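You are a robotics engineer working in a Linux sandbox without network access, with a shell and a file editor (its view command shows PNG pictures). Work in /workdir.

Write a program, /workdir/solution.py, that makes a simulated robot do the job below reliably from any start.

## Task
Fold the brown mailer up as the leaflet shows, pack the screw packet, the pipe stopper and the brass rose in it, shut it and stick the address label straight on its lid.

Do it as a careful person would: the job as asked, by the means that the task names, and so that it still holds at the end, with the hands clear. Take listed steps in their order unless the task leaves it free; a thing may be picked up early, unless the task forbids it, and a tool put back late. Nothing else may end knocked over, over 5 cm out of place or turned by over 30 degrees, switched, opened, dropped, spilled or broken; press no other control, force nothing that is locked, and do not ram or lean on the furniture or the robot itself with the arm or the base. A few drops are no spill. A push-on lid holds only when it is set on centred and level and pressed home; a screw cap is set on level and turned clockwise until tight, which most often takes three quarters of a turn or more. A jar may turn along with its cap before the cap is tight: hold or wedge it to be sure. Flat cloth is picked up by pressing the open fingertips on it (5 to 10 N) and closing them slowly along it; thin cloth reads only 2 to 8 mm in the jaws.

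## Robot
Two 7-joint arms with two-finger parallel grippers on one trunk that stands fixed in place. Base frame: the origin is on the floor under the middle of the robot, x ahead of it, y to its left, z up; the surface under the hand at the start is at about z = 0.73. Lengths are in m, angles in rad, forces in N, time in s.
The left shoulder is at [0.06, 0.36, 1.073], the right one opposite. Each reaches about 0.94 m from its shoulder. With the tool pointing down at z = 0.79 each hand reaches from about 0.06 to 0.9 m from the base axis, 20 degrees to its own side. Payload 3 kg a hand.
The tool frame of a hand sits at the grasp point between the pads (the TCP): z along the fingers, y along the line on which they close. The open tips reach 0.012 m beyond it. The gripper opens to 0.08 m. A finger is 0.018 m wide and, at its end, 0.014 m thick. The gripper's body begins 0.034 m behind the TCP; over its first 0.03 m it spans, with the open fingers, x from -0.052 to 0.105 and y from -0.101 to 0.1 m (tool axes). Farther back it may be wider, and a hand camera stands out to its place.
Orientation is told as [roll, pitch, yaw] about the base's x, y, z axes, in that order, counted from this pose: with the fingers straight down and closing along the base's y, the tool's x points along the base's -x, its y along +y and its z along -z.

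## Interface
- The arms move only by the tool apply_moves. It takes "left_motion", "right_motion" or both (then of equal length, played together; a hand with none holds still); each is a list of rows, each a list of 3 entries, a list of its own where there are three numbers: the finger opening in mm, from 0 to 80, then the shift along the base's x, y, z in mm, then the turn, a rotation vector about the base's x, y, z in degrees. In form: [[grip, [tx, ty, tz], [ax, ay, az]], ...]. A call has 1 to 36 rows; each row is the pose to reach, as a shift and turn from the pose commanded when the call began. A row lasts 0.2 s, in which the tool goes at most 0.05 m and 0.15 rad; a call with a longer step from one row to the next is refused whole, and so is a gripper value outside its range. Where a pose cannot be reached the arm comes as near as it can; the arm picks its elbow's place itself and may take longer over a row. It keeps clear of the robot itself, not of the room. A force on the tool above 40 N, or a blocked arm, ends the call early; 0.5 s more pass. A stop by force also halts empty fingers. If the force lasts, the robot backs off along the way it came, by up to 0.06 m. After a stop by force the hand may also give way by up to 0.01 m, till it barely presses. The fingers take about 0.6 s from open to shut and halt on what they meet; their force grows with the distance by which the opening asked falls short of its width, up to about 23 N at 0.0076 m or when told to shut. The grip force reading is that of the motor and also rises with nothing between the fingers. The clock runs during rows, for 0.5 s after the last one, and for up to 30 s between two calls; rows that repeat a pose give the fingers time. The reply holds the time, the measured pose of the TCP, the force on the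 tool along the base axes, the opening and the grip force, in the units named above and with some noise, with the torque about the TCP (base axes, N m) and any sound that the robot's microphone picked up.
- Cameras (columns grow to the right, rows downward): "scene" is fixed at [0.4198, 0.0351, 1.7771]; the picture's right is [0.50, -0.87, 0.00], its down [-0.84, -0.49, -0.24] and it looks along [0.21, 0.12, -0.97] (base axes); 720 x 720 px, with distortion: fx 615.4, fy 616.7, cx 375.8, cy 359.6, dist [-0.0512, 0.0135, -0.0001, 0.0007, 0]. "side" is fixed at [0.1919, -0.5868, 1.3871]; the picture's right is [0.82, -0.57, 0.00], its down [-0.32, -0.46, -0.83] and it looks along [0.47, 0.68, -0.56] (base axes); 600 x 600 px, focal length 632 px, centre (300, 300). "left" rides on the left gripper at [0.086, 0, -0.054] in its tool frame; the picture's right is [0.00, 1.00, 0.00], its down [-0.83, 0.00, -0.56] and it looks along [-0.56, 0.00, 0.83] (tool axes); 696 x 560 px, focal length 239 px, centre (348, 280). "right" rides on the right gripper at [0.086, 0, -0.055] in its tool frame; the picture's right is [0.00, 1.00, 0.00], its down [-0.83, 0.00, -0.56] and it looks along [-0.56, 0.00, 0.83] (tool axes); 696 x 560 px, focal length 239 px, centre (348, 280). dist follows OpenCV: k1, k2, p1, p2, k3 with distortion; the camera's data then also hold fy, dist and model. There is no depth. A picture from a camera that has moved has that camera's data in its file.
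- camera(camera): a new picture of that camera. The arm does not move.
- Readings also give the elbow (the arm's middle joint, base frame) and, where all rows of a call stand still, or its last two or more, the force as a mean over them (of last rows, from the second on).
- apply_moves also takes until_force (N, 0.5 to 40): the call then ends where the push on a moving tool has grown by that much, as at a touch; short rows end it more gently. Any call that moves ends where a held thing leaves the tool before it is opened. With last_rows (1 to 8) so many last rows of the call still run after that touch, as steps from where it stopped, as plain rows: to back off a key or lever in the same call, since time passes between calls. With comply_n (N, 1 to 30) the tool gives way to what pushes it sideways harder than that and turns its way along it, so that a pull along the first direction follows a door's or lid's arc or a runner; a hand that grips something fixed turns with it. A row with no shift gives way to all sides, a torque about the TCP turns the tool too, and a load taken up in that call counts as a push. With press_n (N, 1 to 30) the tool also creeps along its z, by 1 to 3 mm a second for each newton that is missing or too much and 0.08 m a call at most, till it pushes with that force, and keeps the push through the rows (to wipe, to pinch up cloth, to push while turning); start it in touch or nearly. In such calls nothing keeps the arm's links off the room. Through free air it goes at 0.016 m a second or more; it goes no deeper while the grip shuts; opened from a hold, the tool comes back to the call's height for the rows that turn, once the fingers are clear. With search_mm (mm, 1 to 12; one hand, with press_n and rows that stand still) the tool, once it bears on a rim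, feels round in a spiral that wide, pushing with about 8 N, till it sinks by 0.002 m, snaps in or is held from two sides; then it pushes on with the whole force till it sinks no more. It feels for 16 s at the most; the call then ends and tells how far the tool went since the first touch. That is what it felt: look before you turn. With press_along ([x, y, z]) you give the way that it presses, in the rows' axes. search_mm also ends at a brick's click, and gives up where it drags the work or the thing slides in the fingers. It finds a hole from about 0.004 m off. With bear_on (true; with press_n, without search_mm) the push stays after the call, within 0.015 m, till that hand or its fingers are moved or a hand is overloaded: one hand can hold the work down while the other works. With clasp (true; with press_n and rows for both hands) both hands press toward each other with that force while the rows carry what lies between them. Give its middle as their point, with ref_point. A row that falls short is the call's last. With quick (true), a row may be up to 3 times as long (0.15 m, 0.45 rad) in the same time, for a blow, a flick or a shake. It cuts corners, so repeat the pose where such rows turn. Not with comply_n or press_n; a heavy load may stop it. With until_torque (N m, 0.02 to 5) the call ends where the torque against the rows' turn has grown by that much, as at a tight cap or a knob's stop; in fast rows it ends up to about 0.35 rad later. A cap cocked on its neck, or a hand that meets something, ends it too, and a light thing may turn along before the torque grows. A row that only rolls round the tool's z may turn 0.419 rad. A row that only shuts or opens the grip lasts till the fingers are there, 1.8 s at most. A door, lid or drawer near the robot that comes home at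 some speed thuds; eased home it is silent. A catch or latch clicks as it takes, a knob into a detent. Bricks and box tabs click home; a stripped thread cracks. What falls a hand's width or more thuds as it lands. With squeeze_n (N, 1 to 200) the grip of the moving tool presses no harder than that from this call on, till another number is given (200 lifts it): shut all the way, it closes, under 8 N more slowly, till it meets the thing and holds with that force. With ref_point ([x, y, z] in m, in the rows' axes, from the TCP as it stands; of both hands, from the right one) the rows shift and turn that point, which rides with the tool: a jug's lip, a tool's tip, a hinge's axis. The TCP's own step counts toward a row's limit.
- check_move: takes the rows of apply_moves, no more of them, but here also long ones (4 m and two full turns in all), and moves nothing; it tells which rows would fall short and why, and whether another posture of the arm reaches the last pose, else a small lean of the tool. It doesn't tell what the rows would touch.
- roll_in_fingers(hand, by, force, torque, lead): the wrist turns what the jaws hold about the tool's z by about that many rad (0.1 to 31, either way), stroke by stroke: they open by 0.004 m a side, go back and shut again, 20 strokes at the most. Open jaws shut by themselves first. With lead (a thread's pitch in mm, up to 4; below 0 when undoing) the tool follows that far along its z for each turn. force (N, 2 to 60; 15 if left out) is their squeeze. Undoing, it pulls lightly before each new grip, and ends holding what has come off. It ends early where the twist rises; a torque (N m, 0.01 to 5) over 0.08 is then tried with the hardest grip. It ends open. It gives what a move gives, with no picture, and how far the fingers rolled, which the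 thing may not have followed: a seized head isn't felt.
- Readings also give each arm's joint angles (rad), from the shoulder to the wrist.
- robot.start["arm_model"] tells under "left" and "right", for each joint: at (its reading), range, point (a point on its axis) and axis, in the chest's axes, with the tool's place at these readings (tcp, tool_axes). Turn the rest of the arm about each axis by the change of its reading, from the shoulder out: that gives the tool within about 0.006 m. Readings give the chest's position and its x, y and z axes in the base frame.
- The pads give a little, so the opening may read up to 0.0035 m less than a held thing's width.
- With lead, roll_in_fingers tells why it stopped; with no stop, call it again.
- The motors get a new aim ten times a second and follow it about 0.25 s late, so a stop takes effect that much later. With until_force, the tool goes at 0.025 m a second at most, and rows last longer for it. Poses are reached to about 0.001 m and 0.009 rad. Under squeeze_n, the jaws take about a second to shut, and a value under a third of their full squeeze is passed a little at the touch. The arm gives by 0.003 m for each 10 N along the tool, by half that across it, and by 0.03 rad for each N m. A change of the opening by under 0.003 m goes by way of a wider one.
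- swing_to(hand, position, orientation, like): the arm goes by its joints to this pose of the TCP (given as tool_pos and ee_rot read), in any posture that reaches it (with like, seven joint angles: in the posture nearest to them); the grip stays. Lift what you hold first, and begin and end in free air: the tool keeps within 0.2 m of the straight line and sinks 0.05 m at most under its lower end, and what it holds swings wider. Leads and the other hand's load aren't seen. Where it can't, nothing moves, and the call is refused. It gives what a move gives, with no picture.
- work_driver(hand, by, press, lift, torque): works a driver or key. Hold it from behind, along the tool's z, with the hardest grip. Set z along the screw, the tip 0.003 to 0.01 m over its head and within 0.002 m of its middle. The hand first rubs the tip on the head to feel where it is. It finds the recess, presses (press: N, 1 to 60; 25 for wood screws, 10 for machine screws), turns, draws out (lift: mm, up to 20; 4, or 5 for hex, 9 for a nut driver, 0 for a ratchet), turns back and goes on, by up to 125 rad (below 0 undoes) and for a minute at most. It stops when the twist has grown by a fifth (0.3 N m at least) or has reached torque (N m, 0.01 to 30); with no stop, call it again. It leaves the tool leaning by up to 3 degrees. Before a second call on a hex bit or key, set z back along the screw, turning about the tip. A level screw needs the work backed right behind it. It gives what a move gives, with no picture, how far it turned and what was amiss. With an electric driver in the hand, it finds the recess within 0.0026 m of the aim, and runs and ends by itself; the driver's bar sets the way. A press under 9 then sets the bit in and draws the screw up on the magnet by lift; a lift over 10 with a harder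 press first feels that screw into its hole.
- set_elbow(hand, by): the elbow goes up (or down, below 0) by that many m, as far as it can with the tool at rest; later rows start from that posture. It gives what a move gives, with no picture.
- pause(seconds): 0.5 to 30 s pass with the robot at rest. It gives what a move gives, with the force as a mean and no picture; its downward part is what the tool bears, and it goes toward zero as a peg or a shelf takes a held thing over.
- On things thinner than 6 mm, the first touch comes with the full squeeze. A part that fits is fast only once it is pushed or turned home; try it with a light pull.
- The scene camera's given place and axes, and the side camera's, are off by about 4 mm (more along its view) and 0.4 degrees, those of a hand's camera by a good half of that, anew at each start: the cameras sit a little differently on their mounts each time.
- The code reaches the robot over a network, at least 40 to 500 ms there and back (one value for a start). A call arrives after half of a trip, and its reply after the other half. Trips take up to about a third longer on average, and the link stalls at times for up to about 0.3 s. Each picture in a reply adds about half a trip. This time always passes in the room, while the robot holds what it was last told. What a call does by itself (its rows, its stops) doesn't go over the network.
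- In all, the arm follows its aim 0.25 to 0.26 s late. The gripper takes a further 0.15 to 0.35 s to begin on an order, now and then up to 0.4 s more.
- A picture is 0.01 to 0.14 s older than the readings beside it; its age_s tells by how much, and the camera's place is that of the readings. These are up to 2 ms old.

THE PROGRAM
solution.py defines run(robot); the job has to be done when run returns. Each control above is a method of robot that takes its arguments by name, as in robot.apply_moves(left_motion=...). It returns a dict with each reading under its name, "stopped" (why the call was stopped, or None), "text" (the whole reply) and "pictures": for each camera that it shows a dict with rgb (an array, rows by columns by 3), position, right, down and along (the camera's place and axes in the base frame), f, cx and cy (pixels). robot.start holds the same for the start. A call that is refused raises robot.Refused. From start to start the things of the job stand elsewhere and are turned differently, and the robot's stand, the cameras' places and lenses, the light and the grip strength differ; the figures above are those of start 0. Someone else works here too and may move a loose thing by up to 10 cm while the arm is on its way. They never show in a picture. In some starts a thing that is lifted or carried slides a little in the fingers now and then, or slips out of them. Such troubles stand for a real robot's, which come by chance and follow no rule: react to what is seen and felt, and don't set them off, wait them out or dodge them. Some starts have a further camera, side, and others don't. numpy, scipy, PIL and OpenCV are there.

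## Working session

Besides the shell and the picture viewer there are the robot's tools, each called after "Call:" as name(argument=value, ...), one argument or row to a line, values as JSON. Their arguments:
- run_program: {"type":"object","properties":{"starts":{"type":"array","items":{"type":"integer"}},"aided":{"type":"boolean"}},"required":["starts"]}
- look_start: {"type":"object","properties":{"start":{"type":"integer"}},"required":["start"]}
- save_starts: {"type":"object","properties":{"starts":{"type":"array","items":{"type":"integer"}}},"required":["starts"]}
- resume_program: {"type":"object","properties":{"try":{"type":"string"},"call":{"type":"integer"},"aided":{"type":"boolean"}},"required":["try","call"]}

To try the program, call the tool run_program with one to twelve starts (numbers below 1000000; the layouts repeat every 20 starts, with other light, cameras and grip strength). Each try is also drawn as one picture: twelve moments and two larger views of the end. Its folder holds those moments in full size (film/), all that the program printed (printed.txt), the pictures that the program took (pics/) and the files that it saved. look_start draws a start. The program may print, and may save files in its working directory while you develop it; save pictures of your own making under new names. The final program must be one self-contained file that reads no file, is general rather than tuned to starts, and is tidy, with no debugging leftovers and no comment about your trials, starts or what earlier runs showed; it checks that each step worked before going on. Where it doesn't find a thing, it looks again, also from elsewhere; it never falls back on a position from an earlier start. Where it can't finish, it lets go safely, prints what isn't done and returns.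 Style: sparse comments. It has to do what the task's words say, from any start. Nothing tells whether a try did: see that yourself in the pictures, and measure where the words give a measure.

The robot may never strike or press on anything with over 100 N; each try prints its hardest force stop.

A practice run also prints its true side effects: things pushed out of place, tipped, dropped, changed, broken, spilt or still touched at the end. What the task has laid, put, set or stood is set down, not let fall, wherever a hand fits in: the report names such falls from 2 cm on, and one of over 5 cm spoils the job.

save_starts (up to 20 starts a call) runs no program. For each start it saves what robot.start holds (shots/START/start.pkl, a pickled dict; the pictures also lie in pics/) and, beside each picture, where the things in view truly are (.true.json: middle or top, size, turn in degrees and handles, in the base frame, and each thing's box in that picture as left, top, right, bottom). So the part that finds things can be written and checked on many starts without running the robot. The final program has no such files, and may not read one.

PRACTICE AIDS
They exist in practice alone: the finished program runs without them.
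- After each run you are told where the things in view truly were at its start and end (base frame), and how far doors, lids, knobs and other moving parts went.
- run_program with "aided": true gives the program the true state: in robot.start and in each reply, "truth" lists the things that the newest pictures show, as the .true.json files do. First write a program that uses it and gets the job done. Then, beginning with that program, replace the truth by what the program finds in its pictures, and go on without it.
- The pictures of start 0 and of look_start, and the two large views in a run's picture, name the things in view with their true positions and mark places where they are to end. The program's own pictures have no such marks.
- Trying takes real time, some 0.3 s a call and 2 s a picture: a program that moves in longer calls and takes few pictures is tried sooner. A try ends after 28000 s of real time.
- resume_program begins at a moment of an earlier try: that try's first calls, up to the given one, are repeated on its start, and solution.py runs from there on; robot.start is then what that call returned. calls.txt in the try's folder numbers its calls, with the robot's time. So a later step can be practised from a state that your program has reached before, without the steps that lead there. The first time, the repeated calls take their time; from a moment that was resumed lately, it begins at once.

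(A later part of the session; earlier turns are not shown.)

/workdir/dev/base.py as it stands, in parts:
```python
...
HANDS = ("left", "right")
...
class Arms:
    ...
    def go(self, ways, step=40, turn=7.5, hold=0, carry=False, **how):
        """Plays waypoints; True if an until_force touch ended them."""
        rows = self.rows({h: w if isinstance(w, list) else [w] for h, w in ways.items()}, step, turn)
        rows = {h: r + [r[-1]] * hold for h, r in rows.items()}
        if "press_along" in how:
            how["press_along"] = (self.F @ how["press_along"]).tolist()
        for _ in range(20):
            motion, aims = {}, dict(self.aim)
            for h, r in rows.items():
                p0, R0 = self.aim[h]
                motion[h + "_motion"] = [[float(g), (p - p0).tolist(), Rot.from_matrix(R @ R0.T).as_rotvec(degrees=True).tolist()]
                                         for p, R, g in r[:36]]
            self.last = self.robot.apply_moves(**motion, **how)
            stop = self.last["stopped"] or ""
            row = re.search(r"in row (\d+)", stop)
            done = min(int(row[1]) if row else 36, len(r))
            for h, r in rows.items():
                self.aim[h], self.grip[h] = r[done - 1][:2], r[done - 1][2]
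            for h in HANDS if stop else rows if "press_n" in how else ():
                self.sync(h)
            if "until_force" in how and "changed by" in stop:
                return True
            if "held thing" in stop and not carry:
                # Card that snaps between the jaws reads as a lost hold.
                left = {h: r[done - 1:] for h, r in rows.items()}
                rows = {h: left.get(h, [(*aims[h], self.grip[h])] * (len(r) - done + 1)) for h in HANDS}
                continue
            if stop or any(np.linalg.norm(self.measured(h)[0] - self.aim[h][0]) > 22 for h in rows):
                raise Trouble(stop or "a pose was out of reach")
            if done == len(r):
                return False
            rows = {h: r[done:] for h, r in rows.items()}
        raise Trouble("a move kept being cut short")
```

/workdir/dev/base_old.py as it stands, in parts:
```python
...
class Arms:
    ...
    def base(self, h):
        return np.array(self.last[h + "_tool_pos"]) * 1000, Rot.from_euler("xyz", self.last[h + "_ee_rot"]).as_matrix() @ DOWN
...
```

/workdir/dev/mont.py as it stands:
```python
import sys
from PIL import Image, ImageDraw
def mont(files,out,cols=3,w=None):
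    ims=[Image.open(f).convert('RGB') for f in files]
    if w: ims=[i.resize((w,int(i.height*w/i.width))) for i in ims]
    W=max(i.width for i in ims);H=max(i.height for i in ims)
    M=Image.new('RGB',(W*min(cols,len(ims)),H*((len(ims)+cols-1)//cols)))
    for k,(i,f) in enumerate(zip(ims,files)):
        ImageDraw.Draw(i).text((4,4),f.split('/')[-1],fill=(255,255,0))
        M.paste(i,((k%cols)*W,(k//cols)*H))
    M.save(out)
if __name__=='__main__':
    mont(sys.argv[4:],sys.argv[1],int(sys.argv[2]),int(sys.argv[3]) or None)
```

```bash
cd /workdir; cat dev/dbg.py dev/s1.py; cat dev/mk.sh dev/p.sh
```

```text
QUIET = []
def posture(A, h):
    return f"e{A.last[h + '_elbow'][2]:.2f} q" + ",".join(f"{x:.1f}" for x in A.last[h + "_joint angles"][4:])
def show(A, tag, *hs):
    if QUIET: return
    s = f"{tag} t={A.last['clock']:.0f}"
    for h in hs or HANDS:
        s += f" | {h[0]} {np.round(A.at(h),1).tolist()} d {np.round(A.cmd(h) - A.at(h)).astype(int).tolist()} F {np.round(A.force(h),1).tolist()} w {A.width(h):.0f}"
    if A.last["stopped"]: s += " STOP " + str(A.last["stopped"])[11:90]
    extra = [l[:150] for l in A.last["text"].split("\n") if not l.startswith(("clock", "left_", "right_", "chest", "left joints", "right joints", "stop"))]
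    print(s.replace(", ", ","), *extra)
KNOWN = {}
def truth(A, *cams):
    T = {}
    for c in cams:
        for t in A.robot.camera(camera=c).get("truth", []): T[t["name"]] = t
    s = ""
    for n, t in sorted(T.items()):
        k = "".join(w[0] for w in n.split()[2:])
        if "now" in t and abs(t["now"] - KNOWN.get(k, 0)) > 1.5: s += f" {k}={t['now']:.0f}"; KNOWN[k] = round(t["now"])
    m = T.get("brown mailer")
    if m: s += f" box {np.round(A.F.T @ (np.array(m['centre']) * 1000 - A.O)).astype(int).tolist()} y{m['yaw']+90:.0f} t{m['tilt']}"
    if not QUIET: print("   T:" + s.replace(", ", ","))
    return T
def find(A, *cams):
    T = truth(A, *cams)
    m = T.get("brown mailer")
    if m:
        ax = [t["axis"] for n, t in T.items() if n.endswith(("front wall", "back wall"))]
        A.frame(m["centre"][0] * 1000, m["centre"][1] * 1000, math.degrees(math.atan(-ax[0][0] / ax[0][1])) if ax else m["yaw"] + 90)
    return T
def run(robot):
    A = Arms(robot)
    try: main(A)
    except Trouble as e:
        QUIET.clear(); print(KNOWN)
        print("TROUBLE", str(e)[:200]); show(A, "ABORT"); truth(A, "side", "scene")
def ease(p, o=None, g=None, zs=(22, 12, 6, 3, 1, 0)):
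    return [(p + Z * z, o, g) for z in zs]
def press(A, h, spot, o, g=76, push=27):
    A.go({h: ease(V(*spot, 8), o, g, (25, 12, 5, 2))})
    A.go({h: V(*spot, 2)}, step=1.5, hold=1)
    A.go({h: A.cmd(h) + (A.force(h) - Z * push) * V(0.25, 0.25, 0.36)}, step=2, hold=1)
def release(A, h, *to):
    A.go({h: [A.at(h) + Z * 3, A.at(h) + Z * 25, *to]})
def park(A, *hs):
    A.go({h: [V(*A.cmd(h)[:2], max(130, A.cmd(h)[2])), (V(20, 200 * SIDE[h], 150), out(h))] for h in hs})
    for h in hs:
        if A.last[h + "_elbow"][2] > 1.31: a = posture(A, h); A.elbow_out(h); print("park", a, "->", posture(A, h))
class Flap:
    def __init__(self, hinge, n, length, half):
        self.H, self.n, self.L, self.half = V(*hinge, 0), V(*n, 0), length, half
    def tip(self, a, lap=12):
        c, s = cs(a)
        if a <= 90: return self.H + self.n * (self.L * c + 1.5 * s + self.half) + Z * (1.5 + self.L * s - lap)
        r = self.L - 12
        return self.H + self.n * (r * c + 1.5 * s + self.half) + Z * (1.5 + r * s - 1.5 * c)
def pry(A, h, f, o, top=40, N=10):
    R = mat(o)
    low = 9 * abs(R[2, 0]) + 14 * abs(R[2, 1])
    p = f.H + f.n * (f.L + f.half + 2.5) + Z * low
    goal = 1.15
    def seat():
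        for _ in range(6):
            z = A.at(h)[2] - low
            if z < goal + 0.4: break
            A.go({h: A.cmd(h) - Z * min(0.7, (z - goal) * 0.6)}, step=0.35, hold=1)
        return z
    A.go({h: ease(p + Z * 1.8, o, 0)}, hold=1)
    z = seat()
    A.go({h: [A.cmd(h)] * 5}, press_n=3, press_along=-f.n); z1, r1 = A.at(h)[2] - low, (A.at(h) - f.H) @ f.n - f.L - f.half
    z2 = seat()
    p = A.cmd(h)
    way = [p + f.L * (f.n * (c - 1) + Z * s) for c, s in (cs(top * k) for k in (.15, .4, .7, 1))]
    A.go({h: [p] * 7 + way}, press_n=N, press_along=-f.n)
    print(f"pry {z:.1f} {z1:.1f} r{r1:.1f} {z2:.1f} F{A.force(h) @ f.n:.0f}")
def safe_pry(A, h, f, o, hold):
    for _ in range(3):
        try: return pry(A, h, f, o)
        except Trouble as e:
            print("pry trouble", str(e)[:160])
            A.go({h: A.at(h) + Z * 25 + f.n * 4}); hold()
def raise_flap(A, name, h, f, o, spot, oh, to, oend=None):
    k = OTHER[h]
    A.go({h: (f.H + f.n * (f.L + f.half + 3) + Z * 90, o, 0), k: (V(*spot, 90), oh, 76)})
    press(A, k, spot, oh)
    for _ in range(4):
        safe_pry(A, h, f, o, lambda: press(A, k, spot, oh))
        p = f.H + f.n * (f.L + f.half + 4)
        A.go({h: [p + Z * 35, p + Z * 20]}, step=20, hold=1); T = find(A, h)
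        if T["brown mailer " + name]["now"] > 4: break
    A.go({h: ease(p + Z * 3.5, zs=(8, 4, 1.5, 0))})
    A.go({h: [f.tip(12, 10)] * 5 + [f.tip(a, 10) for a in range(15, 58, 3)]}, press_n=5, press_along=-f.n)
    A.go({h: [(f.tip(a), oend if a > 90 else None) for a in range(65, to + 1, 5)]}, step=6, hold=1); show(A, "top", h); truth(A, h)
    A.go({h: [f.tip(a) for a in range(to - 10, 40, -15)] + [f.tip(30) + f.n * 6 + Z * 60]}, step=15)
    release(A, k, V(*spot, 90)); find(A, h)
def front(A):
    raise_flap(A, "front wall", "right", Flap((-51.4, -28), (-1, 0), 59, 14), out("right"), (58, 50), out("left", 17), 80)
def tuck(A):
    A.go({"right": (V(285, -120, 130), ori(0))})
    raise_flap(A, "tuck flap", "right", Flap((210, -42), (1, 0), 52.5, 9), ori(0), (86, 62), out("left", 17), 115)
def wing(A, h):
    s = SIDE[h]
    park(A, "left", "right")
    f = Flap((171, 77 * s), (0, s), 51, 9)
    if s < 0: raise_flap(A, "right lid wing", h, f, ori(-90), (78, 72), out("left", 20), 160, ori(-100))
    else: raise_flap(A, "left lid wing", h, f, ori(-90), (78, -36), out("right", 10), 160)
def wall(fb, a, r, lean, v=-26):
    c, s = cs(a)
    return V(fb * (51.4 + r * c + 1.5 * s + 9 * cs(lean)[0]), v, 1.5 + r * s - 1.5 * c - 9 * cs(lean)[1]), ori(0, fb * lean), 0
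def back(A):
    def G(a):
        return V(51.4 + (158.6 + min(1, a / 20)) * cs(a)[0], -26, 1.5 + 159.6 * cs(a)[1]) + V(cs(-a / 8)[1], 0, cs(a / 8)[0]) * 14, out("right", 8, -a / 8)
    A.go({"left": (V(3, 172, 90), out("left", 15))})
    press(A, "left", (3, 172), out("left", 15), 70, 25)
    o = out("right", 8)
    A.go({"right": [(V(213, -26, 90), o, 78)] + ease(V(213, -26, 15.5)) + [(*G(0), 40), (None, o, 0)]}, hold=4); show(A, "pinch", "right")
    A.go({"right": [G(a) for a in range(4, 101, 4)]}, hold=1); show(A, "up"); truth(A, "left", "side")
    A.go({"right": [G(a) for a in range(92, 55, -9)] + [(None, None, 80)]}, hold=3)
    A.go({"right": [A.cmd("right") + Z * 40, (V(205, -26, 185), ori(0), 0), V(205, -26, 95)]}); truth(A, "right", "side")
    f = Flap((51.4, -26), (1, 0), 158.6, 9)
    A.go({"right": [f.tip(a, 16) for a in range(42, 91, 4)] + [wall(1, 90 + 35 * t, 142 - 22 * t, 30 * t) for t in np.linspace(0, 1, 8)]}, step=15, hold=1); show(A, "125", "right"); truth(A, "right", "side")
    A.go({"right": [wall(1, 130, 44, 30)]}, step=8, hold=1); show(A, "130", "right"); truth(A, "right", "side")
    for a in (140, 147, 152): A.go({"right": [wall(1, a, 44, 30)]}, step=2, hold=1); show(A, f"{a}"); truth(A, "right", "side")
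    A.go({"right": [wall(1, 135, 48, 30), wall(1, 125, 120, 30), wall(1, 100, 140, 10), wall(1, 70, 150, 0), (V(130, -26, 200), ori(0))]}, step=15); find(A, "right", "side")
    A.go({"right": [V(-120, -26, 200), (V(-120, -26, 25), ori(0))]})
    f = Flap((-51.4, -26), (-1, 0), 59, 9)
    A.go({"right": [f.tip(a) for a in range(30, 91, 5)] + [wall(-1, a, 46, (a - 90) / 5) for a in range(100, 141, 10)]}, step=10, hold=1); show(A, "f140", "right"); truth(A, "right")
    for a in (147, 153): A.go({"right": [wall(-1, a, 46, 10)]}, step=2, hold=1); show(A, f"f{a}", "right"); truth(A, "right")
    A.go({"right": [f.tip(a) for a in (140, 120, 100, 80)] + [(V(-90, -26, 130), ori(0))]}, step=15); release(A, "left", V(3, 172, 130)); find(A, "right", "side")
EAR_WAY = {-1: ((0, 45, 75, 110), (-45, -45, -30, 0), (-7, -6, -5, -7), (6, 14, 8, 0), (10, 12, 26, 26)),
           1: ((0, 40, 80, 120), (-90, -70, -35, 0), (0, -6, -9, -13), (26, 26, 18, 3), (13, 14, 25, 28))}
def ear_pose(s, fb, e, off=0):
    c, n = cs(e)
    D, P = V(-fb * n, s * c, 0), V(-fb * c, -s * n, 0)
    yaw, du, dv, z = (np.interp(e, EAR_WAY[fb][0], k) for k in EAR_WAY[fb][1:])
    o = ori(yaw * s, du, dv * s)
    x, y = mat(o)[:, 0], mat(o)[:, 1]
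    g, half, r = (80 if e < 8 else 66 if e < 22 else 52, 7, np.interp(e, (0, 60), (46, 37))) if fb > 0 else (0, 14, 37)
    corner = 9 * x * math.tanh(5 * x @ P) + half * y * math.tanh(5 * y @ P)
    p = V(fb * 53, 85 * s, z) + (r - corner @ D) * D - (1.5 + off + 9 * abs(x @ P) + half * abs(y @ P)) * P
    return p - y * s * (g / 2 + half - 14 * (g == 0)), o, g
def ear(A, h, fb, to=160):
    s = SIDE[h]
    p, o, g = ear_pose(s, fb, 0, 8)
    if fb > 0: A.go({h: [(V(10, 180 * s, 110), o, g), p + V(-16, 45 * s, 60), p + V(-16, 17 * s, 2), p + V(0, 13 * s, 0), p]})
    else: A.go({h: [(p + V(25, 35 * s, 65), o * V(1, 0, 1), g), p + V(-3, 28 * s, 15), (p, o)]})
    show(A, "ear0", h)
    for es in (range(0, 41, 5), range(45, 101, 5), range(105, to + 1, 5)):
        A.go({h: [ear_pose(s, fb, e) for e in es]}, step=10, hold=1); show(A, "ear", h); truth(A, h, "scene", OTHER[h])
    A.go({h: [ear_pose(s, fb, e) for e in range(to - 15, 89, -15)] + [V(-5, 95 * s, 85), (V(0, 125 * s, 90), ori(-30 * s))]}, step=20); truth(A, h)
def ears(A, h):
    k, spot = OTHER[h], (0, -162 * SIDE[h])
    A.go({k: (V(*spot, 130), out(k, 12), 70), h: (V(10, 180 * SIDE[h], 130), out(h), 0)})
    press(A, k, spot, out(k, 12), 70, 27); show(A, 'hold', k)
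    ear(A, h, 1); ear(A, h, -1)
    if h == "right": square(A, h)
    release(A, k, V(*spot, 130)); find(A, h)
def square(A, h):
    s = SIDE[h]
    o = out(h, 22)
    A.go({h: [(V(10, 170 * s, 150), o, 78), V(75, 160 * s, 125), V(75, 112 * s, 115), V(6, 112 * s, 115)]}, step=15, hold=1); show(A, "sqb", h); truth(A, h, "scene")
    A.go({h: [V(30, 112 * s, 115), V(30, 160 * s, 130), (V(-30, 140 * s, 100), out(h, 10), 0), V(-100, 70 * s, 80), V(-100, 60 * s, 42), V(-64, 60 * s, 42)]}, step=15, hold=1); show(A, "sqf", h); truth(A, h, "scene")
    A.go({h: [V(-90, 60 * s, 45), V(-90, 70 * s, 80), V(0, 170 * s, 110)]}); truth(A, h, "scene")
def jaw(s, v, z, g, lean=0):
    c, n = cs(lean)
    return V(-10, s * (v - g / 2 * c), z + g / 2 * n), ori(0, -3, s * lean), g
def side(A, h, done):
    s, k = SIDE[h], OTHER[h]
    f, o = Flap((-22, 150.6 * s), (0, s), 58.9, 14), ori(0)
    A.go({h: (f.H + f.n * 77 + Z * 110, o, 0), k: (V(-51.4, -70 * s, 95), out(k, 15, -3), 30) if done else (V(-5, -168 * s, 130), out(k, 12), 70)})
    def hold():
        if done:
            A.go({k: [(V(-51.4, -62 * s, 70), None, 30), V(-51.4, -52 * s, 26), (None, None, 0)]}, step=15, hold=3)
            for _ in range(2): A.go({k: A.cmd(k) + (A.force(k) - Z * 14) * V(0.25, 0.25, 0.36)}, step=2, hold=1)
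            show(A, "hold", k)
        else: press(A, k, (-5, -168 * s), out(k, 12), 70, 25)
    hold(); QUIET.append(1)
    for _ in range(4):
        safe_pry(A, h, f, o, hold)
        p = f.H + f.n * (f.L + f.half + 4)
        A.go({h: [p + Z * 35, p + Z * 20]}, step=20, hold=1); truth(A, h)
        if KNOWN.get(h[0] + "wt", 0) + KNOWN.get(h[0] + "iw", 0) > 1.5: break
    A.go({h: ease(p + Z * 2.2, zs=(8, 4, 1.5, 0))}, hold=1)
    p = A.cmd(h) - f.n * 3
    A.go({h: [p] * 5 + [p + f.L * (f.n * (cs(a)[0] - 1) + Z * (cs(a)[1] - 0.06)) for a in range(5, 57, 3)]}, press_n=5, press_along=-f.n); show(A, "s2", h); truth(A, h)
    A.go({h: [f.tip(a) + V(12 * min(1, (a - 60) / 60), 0, 0) for a in range(65, 131, 5)]}, step=6, hold=1); show(A, "flat", h); truth(A, h)
    A.go({h: [f.tip(a) + X * 12 for a in range(110, 59, -20)] + [V(-10, 200 * s, 80), (V(-10, 158 * s, 80), o, 76)]}, step=15); find(A, h)
    G = lambda b: V(-8, s * (88.2 + 65.5 * cs(b)[0]), 30 + 65 * cs(b)[1])
    A.go({h: [G(0) + Y * s * 5, (G(0), None, 30), (None, None, 0)]}, step=15, hold=3); show(A, "pinch", h)
    A.go({h: [G(b) for b in range(5, 88, 5)]}, hold=1); show(A, "lift", h); truth(A, h, "side")
    A.go({h: [G(b) for b in range(75, 44, -10)] + [(None, None, 62)]}, hold=2)
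    A.go({h: [A.cmd(h) + Z * 45, jaw(s, 235, 95, 62, 30), jaw(s, 235, 42, 62, 30)]}); truth(A, h, "side")
    A.go({h: [jaw(s, 140, 42, 62, 30)]}, step=8, hold=1); show(A, "mid", h); truth(A, h, "side")
    A.go({h: [jaw(s, 91, 42, 62, 30)]}, step=5, hold=1); show(A, "in", h); truth(A, h, "side")
    A.go({h: [jaw(s, 91, z, g, l) for z, g, l in ((38, 62, 21), (32, 56, 15), (28, 50, 10), (25, 43, 5))]}, step=4, hold=1); show(A, "half", h); truth(A, h, "side")
    QUIET.pop(); A.go({h: [jaw(s, 91, 24, g) for g in (37, 31, 25, 19)]}, step=4, hold=2); show(A, "near", h); truth(A, h, "side")
    A.go({h: (V(-12, 85 * s, 24), None, 0)}, hold=3); show(A, "shut", h); truth(A, h, "side")
    A.go({h: (V(-5, 85.5 * s, 22), ori(0))}, hold=3, squeeze_n=4); show(A, "light", h)
    if not done:
        release(A, k, V(0, -180 * s, 110)); square(A, k)
    for _ in range(4):
        A.go({h: A.cmd(h) - Z * min(5, (25 - A.force(h)[2]) * 0.3)}, step=1.5, hold=2); show(A, "palm", h); truth(A, h, "side", "scene")
    A.go({h: A.at(h) + Z}, squeeze_n=200)
    A.go({h: (None, None, 30)}, hold=2); A.go({h: [V(-15, 85 * s, 75), V(0, 170 * s, 110)]})
    if done: A.go({k: [(A.at(k), None, 30)] * 3 + [V(-51, -70 * s, 95), V(0, -170 * s, 110)]})
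    find(A, h, "side")
def main(A):
    find(A, "scene")
    if A.last["clock"] < 50:
        QUIET.append(1); park(A, "left", "right")
        front(A); park(A, "left", "right"); tuck(A); park(A, "left", "right"); find(A, "scene", "side")
        back(A); print(KNOWN)
        if KNOWN.get("bw", 0) < 60: return
        A.go({"right": [V(-30, -120, 120), (V(10, -180, 130), out("right"))]}); ears(A, "left"); ears(A, "right"); park(A, "left", "right"); QUIET.pop()
    QUIET.append(1); find(A, "left", "right"); QUIET.pop(); print(KNOWN)
    if min(KNOWN.get(k, 0) for k in ("lbe", "lfe", "rbe", "rfe")) < 70: return
    side(A, "left", False); park(A, "left", "right")
    if KNOWN["lwt"] < 82: return
    find(A, "left")
    side(A, "right", True); park(A, "left", "right"); find(A, "scene", "side")
#!/bin/bash
cd /workdir; cat dev/base.py dev/dbg.py dev/s1.py "$@" > solution.py; python3 -m py_compile solution.py
#!/bin/bash
d=$(ls -d /workdir/runs/* | tail -1); echo $d; sed -E 's/ [a-z]+=-?0\b//g' $d/printed.txt | cut -c1-${1:-220}
```

```bash
cd /workdir; python3 - <<'E'
import re
s=open('dev/base.py').read()
s=s.replace("""                left = {h: r[done - 1:] for h, r in rows.items()}
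                rows = {h: left.get(h, [(*aims[h], self.grip[h])] * (len(r) - done + 1)) for h in HANDS}
""","""                rows = {h: r[done - 1:] for h, r in rows.items()}
""").replace("motion, aims = {}, dict(self.aim)","motion = {}")
open('dev/base.py','w').write(s)
E
dev/mk.sh; cat dev/model.py; cat dev/hh.py; dev/p.sh | tail -30
```

```text
import sys, math, numpy as np, cv2
sys.path.insert(0, '/workdir/dev')
from base_old import rot, ori, V, X, Y, Z
def sym(h): return h + [(u, -v) for u, v in h[::-1]]
def mir(P, su, sv): return [(u * su, v * sv) for u, v in P]
EAR = [(54.5, 85), (108, 85), (108, 107), (92, 132), (54.5, 132)]
WING = [(113, 77), (203, 77), (186, 128), (156, 128), (142, 120), (132, 112), (123, 103), (117, 92)]
PAN = {"floor": (None, None, None, sym([(-51.4, 88.2), (51.4, 88.2)])),
       "front": ("floor", (-51.4, 0), Y, sym([(-110.5, 85), (-51.4, 85)])),
       "back": ("floor", (51.4, 0), -Y, sym([(51.4, 85), (110.3, 85)])),
       "lid": ("back", (110.3, 0), -Y, sym([(110.3, 77), (210, 77)])),
       "tuck": ("lid", (210, 0), -Y, sym([(210, 73), (241, 73), (256, 66), (262.5, 51)]))}
for n, s in (("L", 1), ("R", -1)):
    PAN["fear" + n] = ("front", (0, 85 * s), X * s, mir(EAR, -1, s))
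    PAN["bear" + n] = ("back", (0, 85 * s), X * s, mir(EAR, 1, s))
    PAN["wing" + n] = ("lid", (0, 77 * s), X * s, mir(WING, 1, s))
    PAN["outer" + n] = ("floor", (0, 88.2 * s), X * s, mir([(-53, 88.2), (53, 88.2), (53, 147.2), (-53, 147.2)], 1, s))
    PAN["top" + n] = ("outer" + n, (0, 147.2 * s), X * s, mir([(-48.5, 147.2), (48.5, 147.2), (48.5, 154), (-48.5, 154)], 1, s))
    PAN["inner" + n] = ("top" + n, (0, 154 * s), X * s, mir([(-48.5, 154), (48.5, 154), (45.5, 209.5), (-45.5, 209.5)], 1, s))
def frames(a):
    T = {}
    for n, (par, h, ax, P) in PAN.items():
        if par is None: T[n] = (np.eye(3), np.zeros(3)); continue
        R0, t0 = T[par]; R = rot(ax, a.get(n, 0)); h = V(*h, 1.5)
        T[n] = (R0 @ R, t0 + R0 @ (h - R @ h))
    return T
def fill(P, d=2.5):
    P = np.array(P, np.float32); out = []
    for a, b in zip(P, np.roll(P, -1, 0)):
        out += list(np.linspace(a, b, int(np.linalg.norm(b - a) / 1.5) + 2))
    for u in np.arange(P[:, 0].min(), P[:, 0].max(), d):
        for v in np.arange(P[:, 1].min(), P[:, 1].max(), d):
            if cv2.pointPolygonTest(P, (float(u), float(v)), False) > 0: out.append((u, v))
    return np.c_[np.array(out), np.full(len(out), 1.5)]
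PTS = {n: fill(p[3]) for n, p in PAN.items()}
from scipy.spatial import ConvexHull
def hull(*levels):
    return np.array([(x, y, -h) for h, x0, x1, y0, y1 in levels for x in (x0, x1) for y in (y0, y1)], float)
def hand(g):
    H = {}
    for n, s in (("f+", 1), ("f-", -1)):
        H[n + "tip"] = hull((0, -9, 9, s * g / 2, s * (g / 2 + 14)), (20, -9, 9, s * g / 2, s * (g / 2 + 15)))
        H[n + "up"] = hull((16, -9, 9, s * (g / 2 + 2), s * (g / 2 + 14.5)), (46, -10.5, 10.5, s * (g / 2 + 2), s * (g / 2 + 26)))
    H["body"] = np.r_[hull((46, -17, 17, -101, 101), (105, -21, 21, -101, 101)), hull((80, -31, 31, -35, 35), (112, -31, 31, -35, 35))]
    H["block"] = hull((57, -52, -30, -15, 15), (95, -52, -30, -15, 15))
    H["cam"] = hull((54, 75, 113, -15, 15), (92, 75, 113, -15, 15))
    H["strut"] = hull((70, 80, 95, -6, 6), (115, 25, 40, -6, 6))
    c = np.radians(np.arange(0, 360, 30))
    H["wrist"] = np.array([(r * math.cos(t), r * math.sin(t), -h) for t in c for r, h in ((44, 112), (52, 200), (50, 280))])
    return H
_H = {}
def hulls(g):
    g = round(g)
    if g not in _H: _H[g] = {n: (P, ConvexHull(P).equations) for n, P in hand(g).items()}
    return _H[g]
def check(p, R, g, a, lim=6, extra=None):
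    T = frames(a); out = []
    W = {n: PTS[n] @ T[n][0].T + T[n][1] for n in PAN}
    W.update(extra or {})
    for hn, (P, E) in hulls(g).items():
        z = (P @ R.T + p)[:, 2].min()
        if z < lim: out.append((z, hn, "board"))
        for n, Q in W.items():
            d = (((Q - p) @ R) @ E[:, :3].T + E[:, 3]).max(1).min() - 1.5
            if d < lim: out.append((d, hn, n))
    return " ".join(f"{h}/{n}:{d:.1f}" for d, h, n in sorted(out))
def cloud(p, R, g):
    rng = np.random.default_rng(0); out = []
    for P, E in hulls(g).values():
        i = ConvexHull(P).simplices; w = rng.dirichlet([.5] * 3, (len(i), 40))
        out.append(np.einsum('tkw,twd->tkd', w, P[i]).reshape(-1, 3))
    return np.concatenate(out) @ R.T + p
import sys; sys.path.insert(0,'/workdir/dev')
import model
from model import frames
exec(open('/workdir/dev/base.py').read()); exec(open('/workdir/dev/s1.py').read())
from scipy.spatial import cKDTree
def hh(a,b): return round(cKDTree(model.cloud(a[0],mat(a[1]),a[2])).query(model.cloud(b[0],mat(b[1]),b[2]))[0].min(),1)
def ck(p,o,g,a,lim=3,skip='tip'): return ' '.join(w for w in model.check(p,mat(o),g,a,lim).split() if not (skip and skip in w))
/workdir/runs/061_start8
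   T: lbe=82 lfe=84 rbe=82 rfe=85 box [438,-42,2] y0 t0
{'lbe': 82, 'lfe': 84, 'rbe': 82, 'rfe': 85}
pry 0.4 0.7 r1.5 0.7 F4
near t=358 | l [-9.8,80.5,24.6] d [0,1,-1] F [-0.7,-1.0,-0.1] w 19
   T: lbe=89 lfe=89 liw=91 lwt=76 box [0,-1,2] y-1 t0
{'lbe': 89, 'lfe': 89, 'rbe': 82, 'rfe': 85, 'liw': 91, 'lwt': 76, 'low': 89, 'row': 0, 'fw': 81}
TROUBLE stopped in row 3 (right hand): the force on the tool passed its limit at 40 N (the readings are from after the stop); the commanded pose is now the measured one
ABORT t=360 | l [-11.6,83.0,24.9] d [0,0,0] F [0.1,0.8,0.9] w 9 | r [-3.1,-171.1,5.1] d [0,0,0] F [-0.1,-0.9,1.6] w 70 STOP row 3 (right hand): the force on the tool passed its limit at 40 N (the reading
   T: liw=111 lwt=69 box [-1,-2,2] y-1 t0
```

Call:
resume_program(
  try="055_start8",
  call=171,
  aided=true,
)

```text
start 8: the program ran to its end; ended at 509 s after 144 calls; force stops 0; side effects: none; picture: runs/062_start8/film.png
truly, at the start (base frame, m): brown mailer middle [0.438, -0.04, 0.743], turned -90.0 degrees; screw packet middle [0.523, 0.224, 0.75], turned -109.0 degrees; brown mailer inside top [0.442, -0.04, 0.745], turned -90.0 degrees; pipe stopper middle [0.415, 0.3, 0.75], turned -7.0 degrees; brass rose middle [0.649, 0.3, 0.75], turned -109.0 degrees; address label middle [0.493, -0.34, 0.817], turned -90.0 degrees; brown mailer left inner wall middle [0.438, 0.143, 0.743], turned to -0.0 degrees (shut 90.0, open 0.0); brown mailer right lid wing middle [0.599, -0.138, 0.743], turned to 0.0 degrees (shut 90.0, open 0.0); brown mailer left wall top middle [0.438, 0.111, 0.743], turned to -0.0 degrees (shut 90.0, open 0.0); brown mailer right back ear middle [0.518, -0.147, 0.743], turned to 0.0 degrees (shut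 90.0, open 0.0); label feeder middle [0.554, -0.34, 0.779], turned -90.0 degrees; brown mailer left outer wall middle [0.438, 0.078, 0.743], turned to 0.0 degrees (shut 90.0, open 0.0); brown mailer lid middle [0.598, -0.04, 0.743], turned to -0.0 degrees (shut 90.0, open 0.0); brown mailer tuck flap middle [0.674, -0.04, 0.743], turned to -0.0 degrees (shut 90.0, open 0.0); brown mailer left back ear middle [0.518, 0.068, 0.743], turned to 0.0 degrees (shut 90.0, open 0.0); brown mailer back wall middle [0.519, -0.04, 0.743], turned to -0.0 degrees (shut 90.0, open 0.0)
truly, at the end (base frame, m): brown mailer middle [0.449, -0.041, 0.743], turned -90.0 degrees; screw packet middle [0.523, 0.224, 0.75], turned -109.0 degrees; brown mailer inside top [0.453, -0.041, 0.745], turned -90.0 degrees; pipe stopper middle [0.415, 0.3, 0.75], turned -7.0 degrees; brass rose middle [0.649, 0.3, 0.75], turned -109.0 degrees; address label middle [0.493, -0.34, 0.817], turned -90.0 degrees; brown mailer left lid wing middle [0.503, 0.058, 0.853], turned to 0.1 degrees (shut 90.0, open 0.0); brown mailer right lid wing middle [0.504, -0.139, 0.853], turned to 1.1 degrees (shut 90.0, open 0.0); brown mailer left wall top middle [0.448, 0.045, 0.803], turned to 89.7 degrees (shut 90.0, open 0.0); brown mailer right wall top middle [0.45, -0.126, 0.803], turned to 85.8 degrees (shut 90.0, open 0.0); brown mailer left outer wall middle [0.448, 0.048, 0.773], turned to 89.5 degrees (shut 90.0, open 0.0); brown mailer left back ear middle [0.478, 0.045, 0.772], turned to 89.4 degrees (shut 90.0, open 0.0); brown mailer right outer wall middle [0.45, -0.129, 0.773], turned to 89.5 degrees (shut 90.0, open 0.0); brown mailer left inner wall middle [0.448, 0.041, 0.774], turned to 89.6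 degrees (shut 90.0, open 0.0); brown mailer right back ear middle [0.479, -0.126, 0.772], turned to 89.4 degrees (shut 90.0, open 0.0); brown mailer right inner wall middle [0.45, -0.122, 0.774], turned to 93.5 degrees (shut 90.0, open 0.0)
truly, parts that move: brown mailer left inner wall turns from 90 (shut) to 0 (open) degrees: -0 at the start, -4.3 to 110.5 on the way, 89.6 at the end; brown mailer right lid wing turns from 90 (shut) to 0 (open) degrees: 0 at the start, 0 to 6.3 on the way, 1.1 at the end; brown mailer left wall top turns from 90 (shut) to 0 (open) degrees: -0 at the start, -0.7 to 111 on the way, 89.7 at the end; brown mailer right back ear turns from 90 (shut) to 0 (open) degrees: 0 at the start, 0 to 90 on the way, 89.4 at the end; brown mailer left outer wall turns from 90 (shut) to 0 (open) degrees: 0 at the start, -0.1 to 90 on the way, 89.5 at the end; brown mailer lid turns from 90 (shut) to 0 (open) degrees: -0 at the start, -0 to 0.9 on the way, 0.6 at the end; brown mailer tuck flap turns from 90 (shut) to 0 (open) degrees: -0 at the start, -0 to 27.8 on the way, 27.8 at the end; brown mailer left back ear turns from 90 (shut) to 0 (open) degrees: 0 at the start, 0 to 93.7 on the way, 89.4 at the end
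   T: lbe=82 lfe=84 rbe=82 rfe=85 box [438,-42,2] y0 t0
{'lbe': 82, 'lfe': 84, 'rbe': 82, 'rfe': 85}
pry 0.7 0.8 r0.9 0.8 F4
near t=360 | l [-10.3,81.7,23.7] d [0,0,0] F [0.6,1.1,1.0] w 20
   T: lbe=90 lfe=89 liw=85 box [0,1,1] y-1 t0
shut t=362 | l [-11.4,86.0,24.5] d [-1,-1,-1] F [0.5,2.3,1.7] w 9
   T: liw=110 lwt=70 box [-1,1,1] y-1 t0
light t=365 | l [-5.5,85.5,23.7] d [0,0,-2] F [0.2,1.3,5.1] w 9
sqb t=372 | r [6.6,-113.5,115.4] d [-1,1,0] F [1.9,-0.5,-0.1] w 78
   T: bw=88 liw=103 lwt=77 rlw=6 box [0,0,2] y-4 t0
sqf t=379 | r [-65.1,-60.0,42.2] d [1,0,0] F [-0.6,-0.1,-0.2] w 0
   T: fw=88 box [5,1,1] y-1 t0
   T: fw=84 rlw=1 box [5,1,1] y-1 t0
palm t=385 | l [-5.5,85.8,17.6] d [0,0,-1] F [-0.6,1.3,3.9] w 9 heard: click
   T: liw=100 lwt=81 box [5,0,1] y-1 t0
palm t=389 | l [-4.7,85.0,16.6] d [0,1,-5] F [-2.0,3.6,13.6] w 9
   T: liw=97 lwt=83 box [5,0,1] y-1 t0
palm t=392 | l [-4.6,85.0,15.6] d [0,1,-7] F [-2.7,4.4,19.7] w 10
   T: liw=90 lwt=90 box [5,0,2] y-1 t0
palm t=395 | l [-4.4,84.8,15.5] d [-1,1,-9] F [-3.1,4.1,22.8] w 10
   T: box [6,-1,2] y-1 t0
   T: box [5,1,1] y-1 t0
   T: box [0,0,1] y-1 t0
hold t=417 | l [-50.2,51.9,24.9] d [-1,1,-5] F [-1.0,0.3,14.7] w 3
pry 1.4 1.5 r1.8 1.5 F5
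near t=476 | r [-10.4,-80.7,25.1] d [0,-1,-1] F [-1.3,3.1,-0.6] w 20
   T: riw=132 row=90 rwt=31 box [0,-1,2] y0 t0
shut t=479 | r [-11.5,-85.9,24.7] d [-1,1,-1] F [-0.1,2.0,0.2] w 12
   T: riw=124 rwt=53 box [0,-2,2] y0 t0
light t=482 | r [-6.7,-85.1,24.4] d [2,0,-2] F [-3.5,-2.2,2.1] w 10
palm t=484 | r [-5.4,-85.3,20.1] d [0,0,-3] F [-1.4,-2.4,6.7] w 10
   T: riw=120 rwt=59 box [2,0,1] y1 t0
palm t=487 | r [-5.1,-85.3,18.4] d [0,0,-6] F [1.7,-2.2,15.3] w 10
   T: riw=117 rwt=63 box [2,0,1] y1 t0
palm t=490 | r [-5.0,-85.0,17.0] d [0,0,-8] F [-1.8,-4.1,18.4] w 10
   T: riw=99 rwt=80 box [2,0,1] y1 t0
palm t=494 | r [-5.2,-84.9,16.0] d [0,-1,-9] F [-2.6,-2.5,22.0] w 10
   T: riw=93 rwt=87 box [2,0,1] y1 t0
   T: box [1,-1,1] y0 t0
   T: box [0,0,1] y0 t0
```

View /workdir/runs/062_start8/film.png

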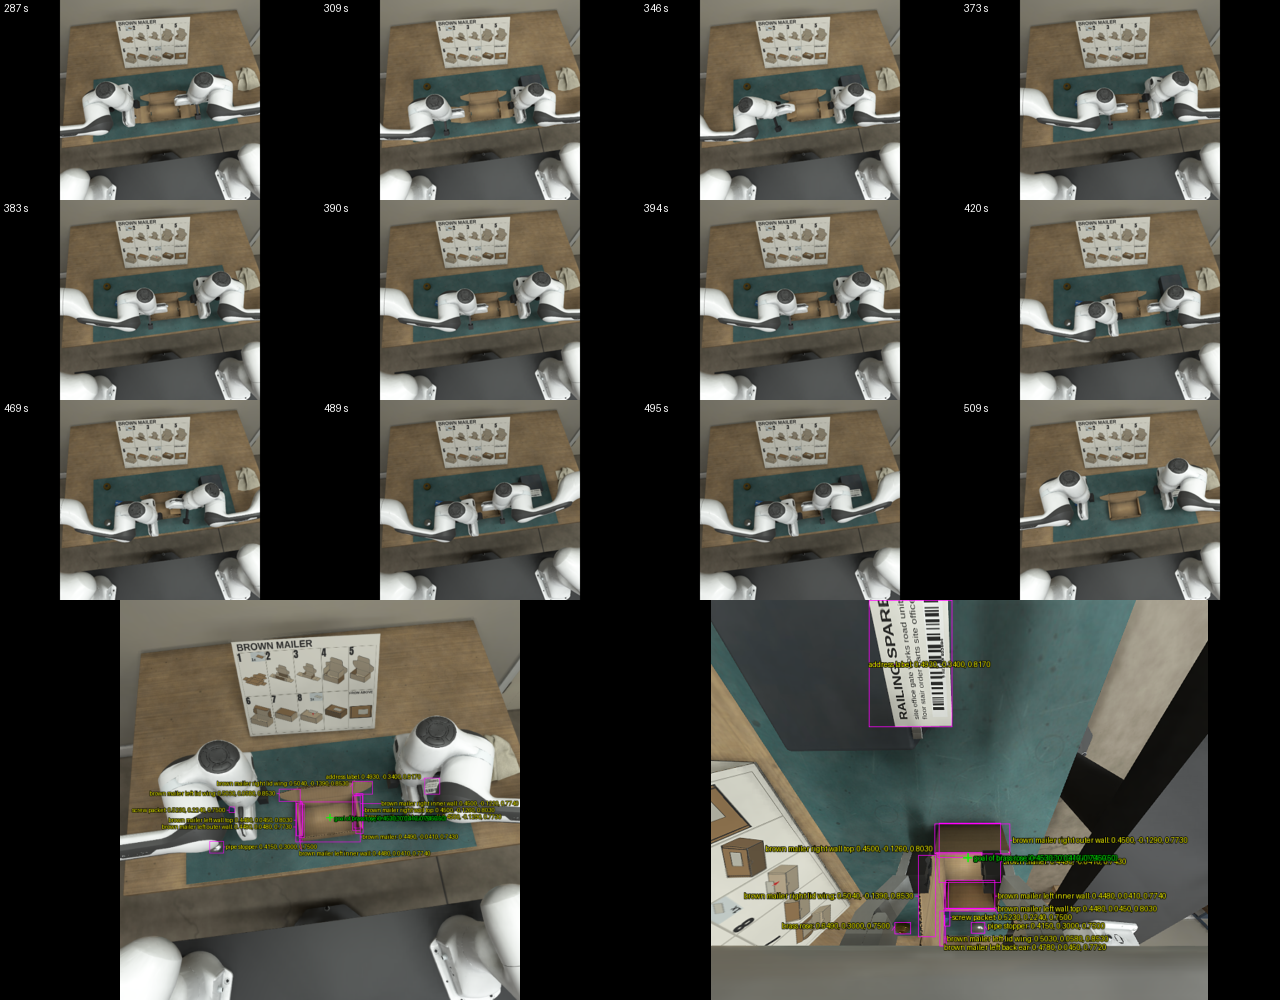

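```bash
cd /workdir; ls runs/062_start8/pics | tail -30; grep -n -i click runs/062_start8/calls.txt | head; tail -30 runs/062_start8/calls.txt | cut -c1-200
```

```text
335_side.json
335_side.png
336_scene.json
336_scene.png
338_right.json
338_right.png
339_side.json
339_side.png
340_scene.json
340_scene.png
342_right.json
342_right.png
343_side.json
343_side.png
344_scene.json
344_scene.png
346_right.json
346_right.png
347_side.json
347_side.png
348_scene.json
348_scene.png
353_right.json
353_right.png
354_side.json
354_side.png
356_scene.json
356_scene.png
357_side.json
357_side.png
286 477.2 s camera
287 479.0 s apply_moves
288 479.3 s camera
289 479.8 s camera
290 481.6 s apply_moves
291 483.7 s apply_moves
292 484.0 s camera
293 484.5 s camera
294 485.0 s camera
295 487.2 s apply_moves
296 487.5 s camera
297 488.1 s camera
298 488.6 s camera
299 490.4 s apply_moves
300 490.7 s camera
301 491.2 s camera
302 491.8 s camera
303 493.6 s apply_moves
304 494.0 s camera
305 494.5 s camera
306 495.0 s camera
307 496.7 s apply_moves
308 498.5 s apply_moves
309 500.4 s apply_moves
310 502.9 s apply_moves
311 503.2 s camera
312 503.7 s camera
313 507.3 s apply_moves
314 507.7 s camera
315 508.3 s camera
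```

```bash
cd /workdir; python3 dev/mont.py dev/a.png 2 700 runs/062_start8/pics/353_right.png runs/062_start8/pics/357_side.png runs/062_start8/pics/346_right.png runs/062_start8/pics/347_side.png; grep -l -r "click" runs/062_start8/ | head; ls runs/062_start8
```

```text
runs/062_start8/printed.txt
calls.txt
film
film.png
pics
printed.txt
solution.py
```

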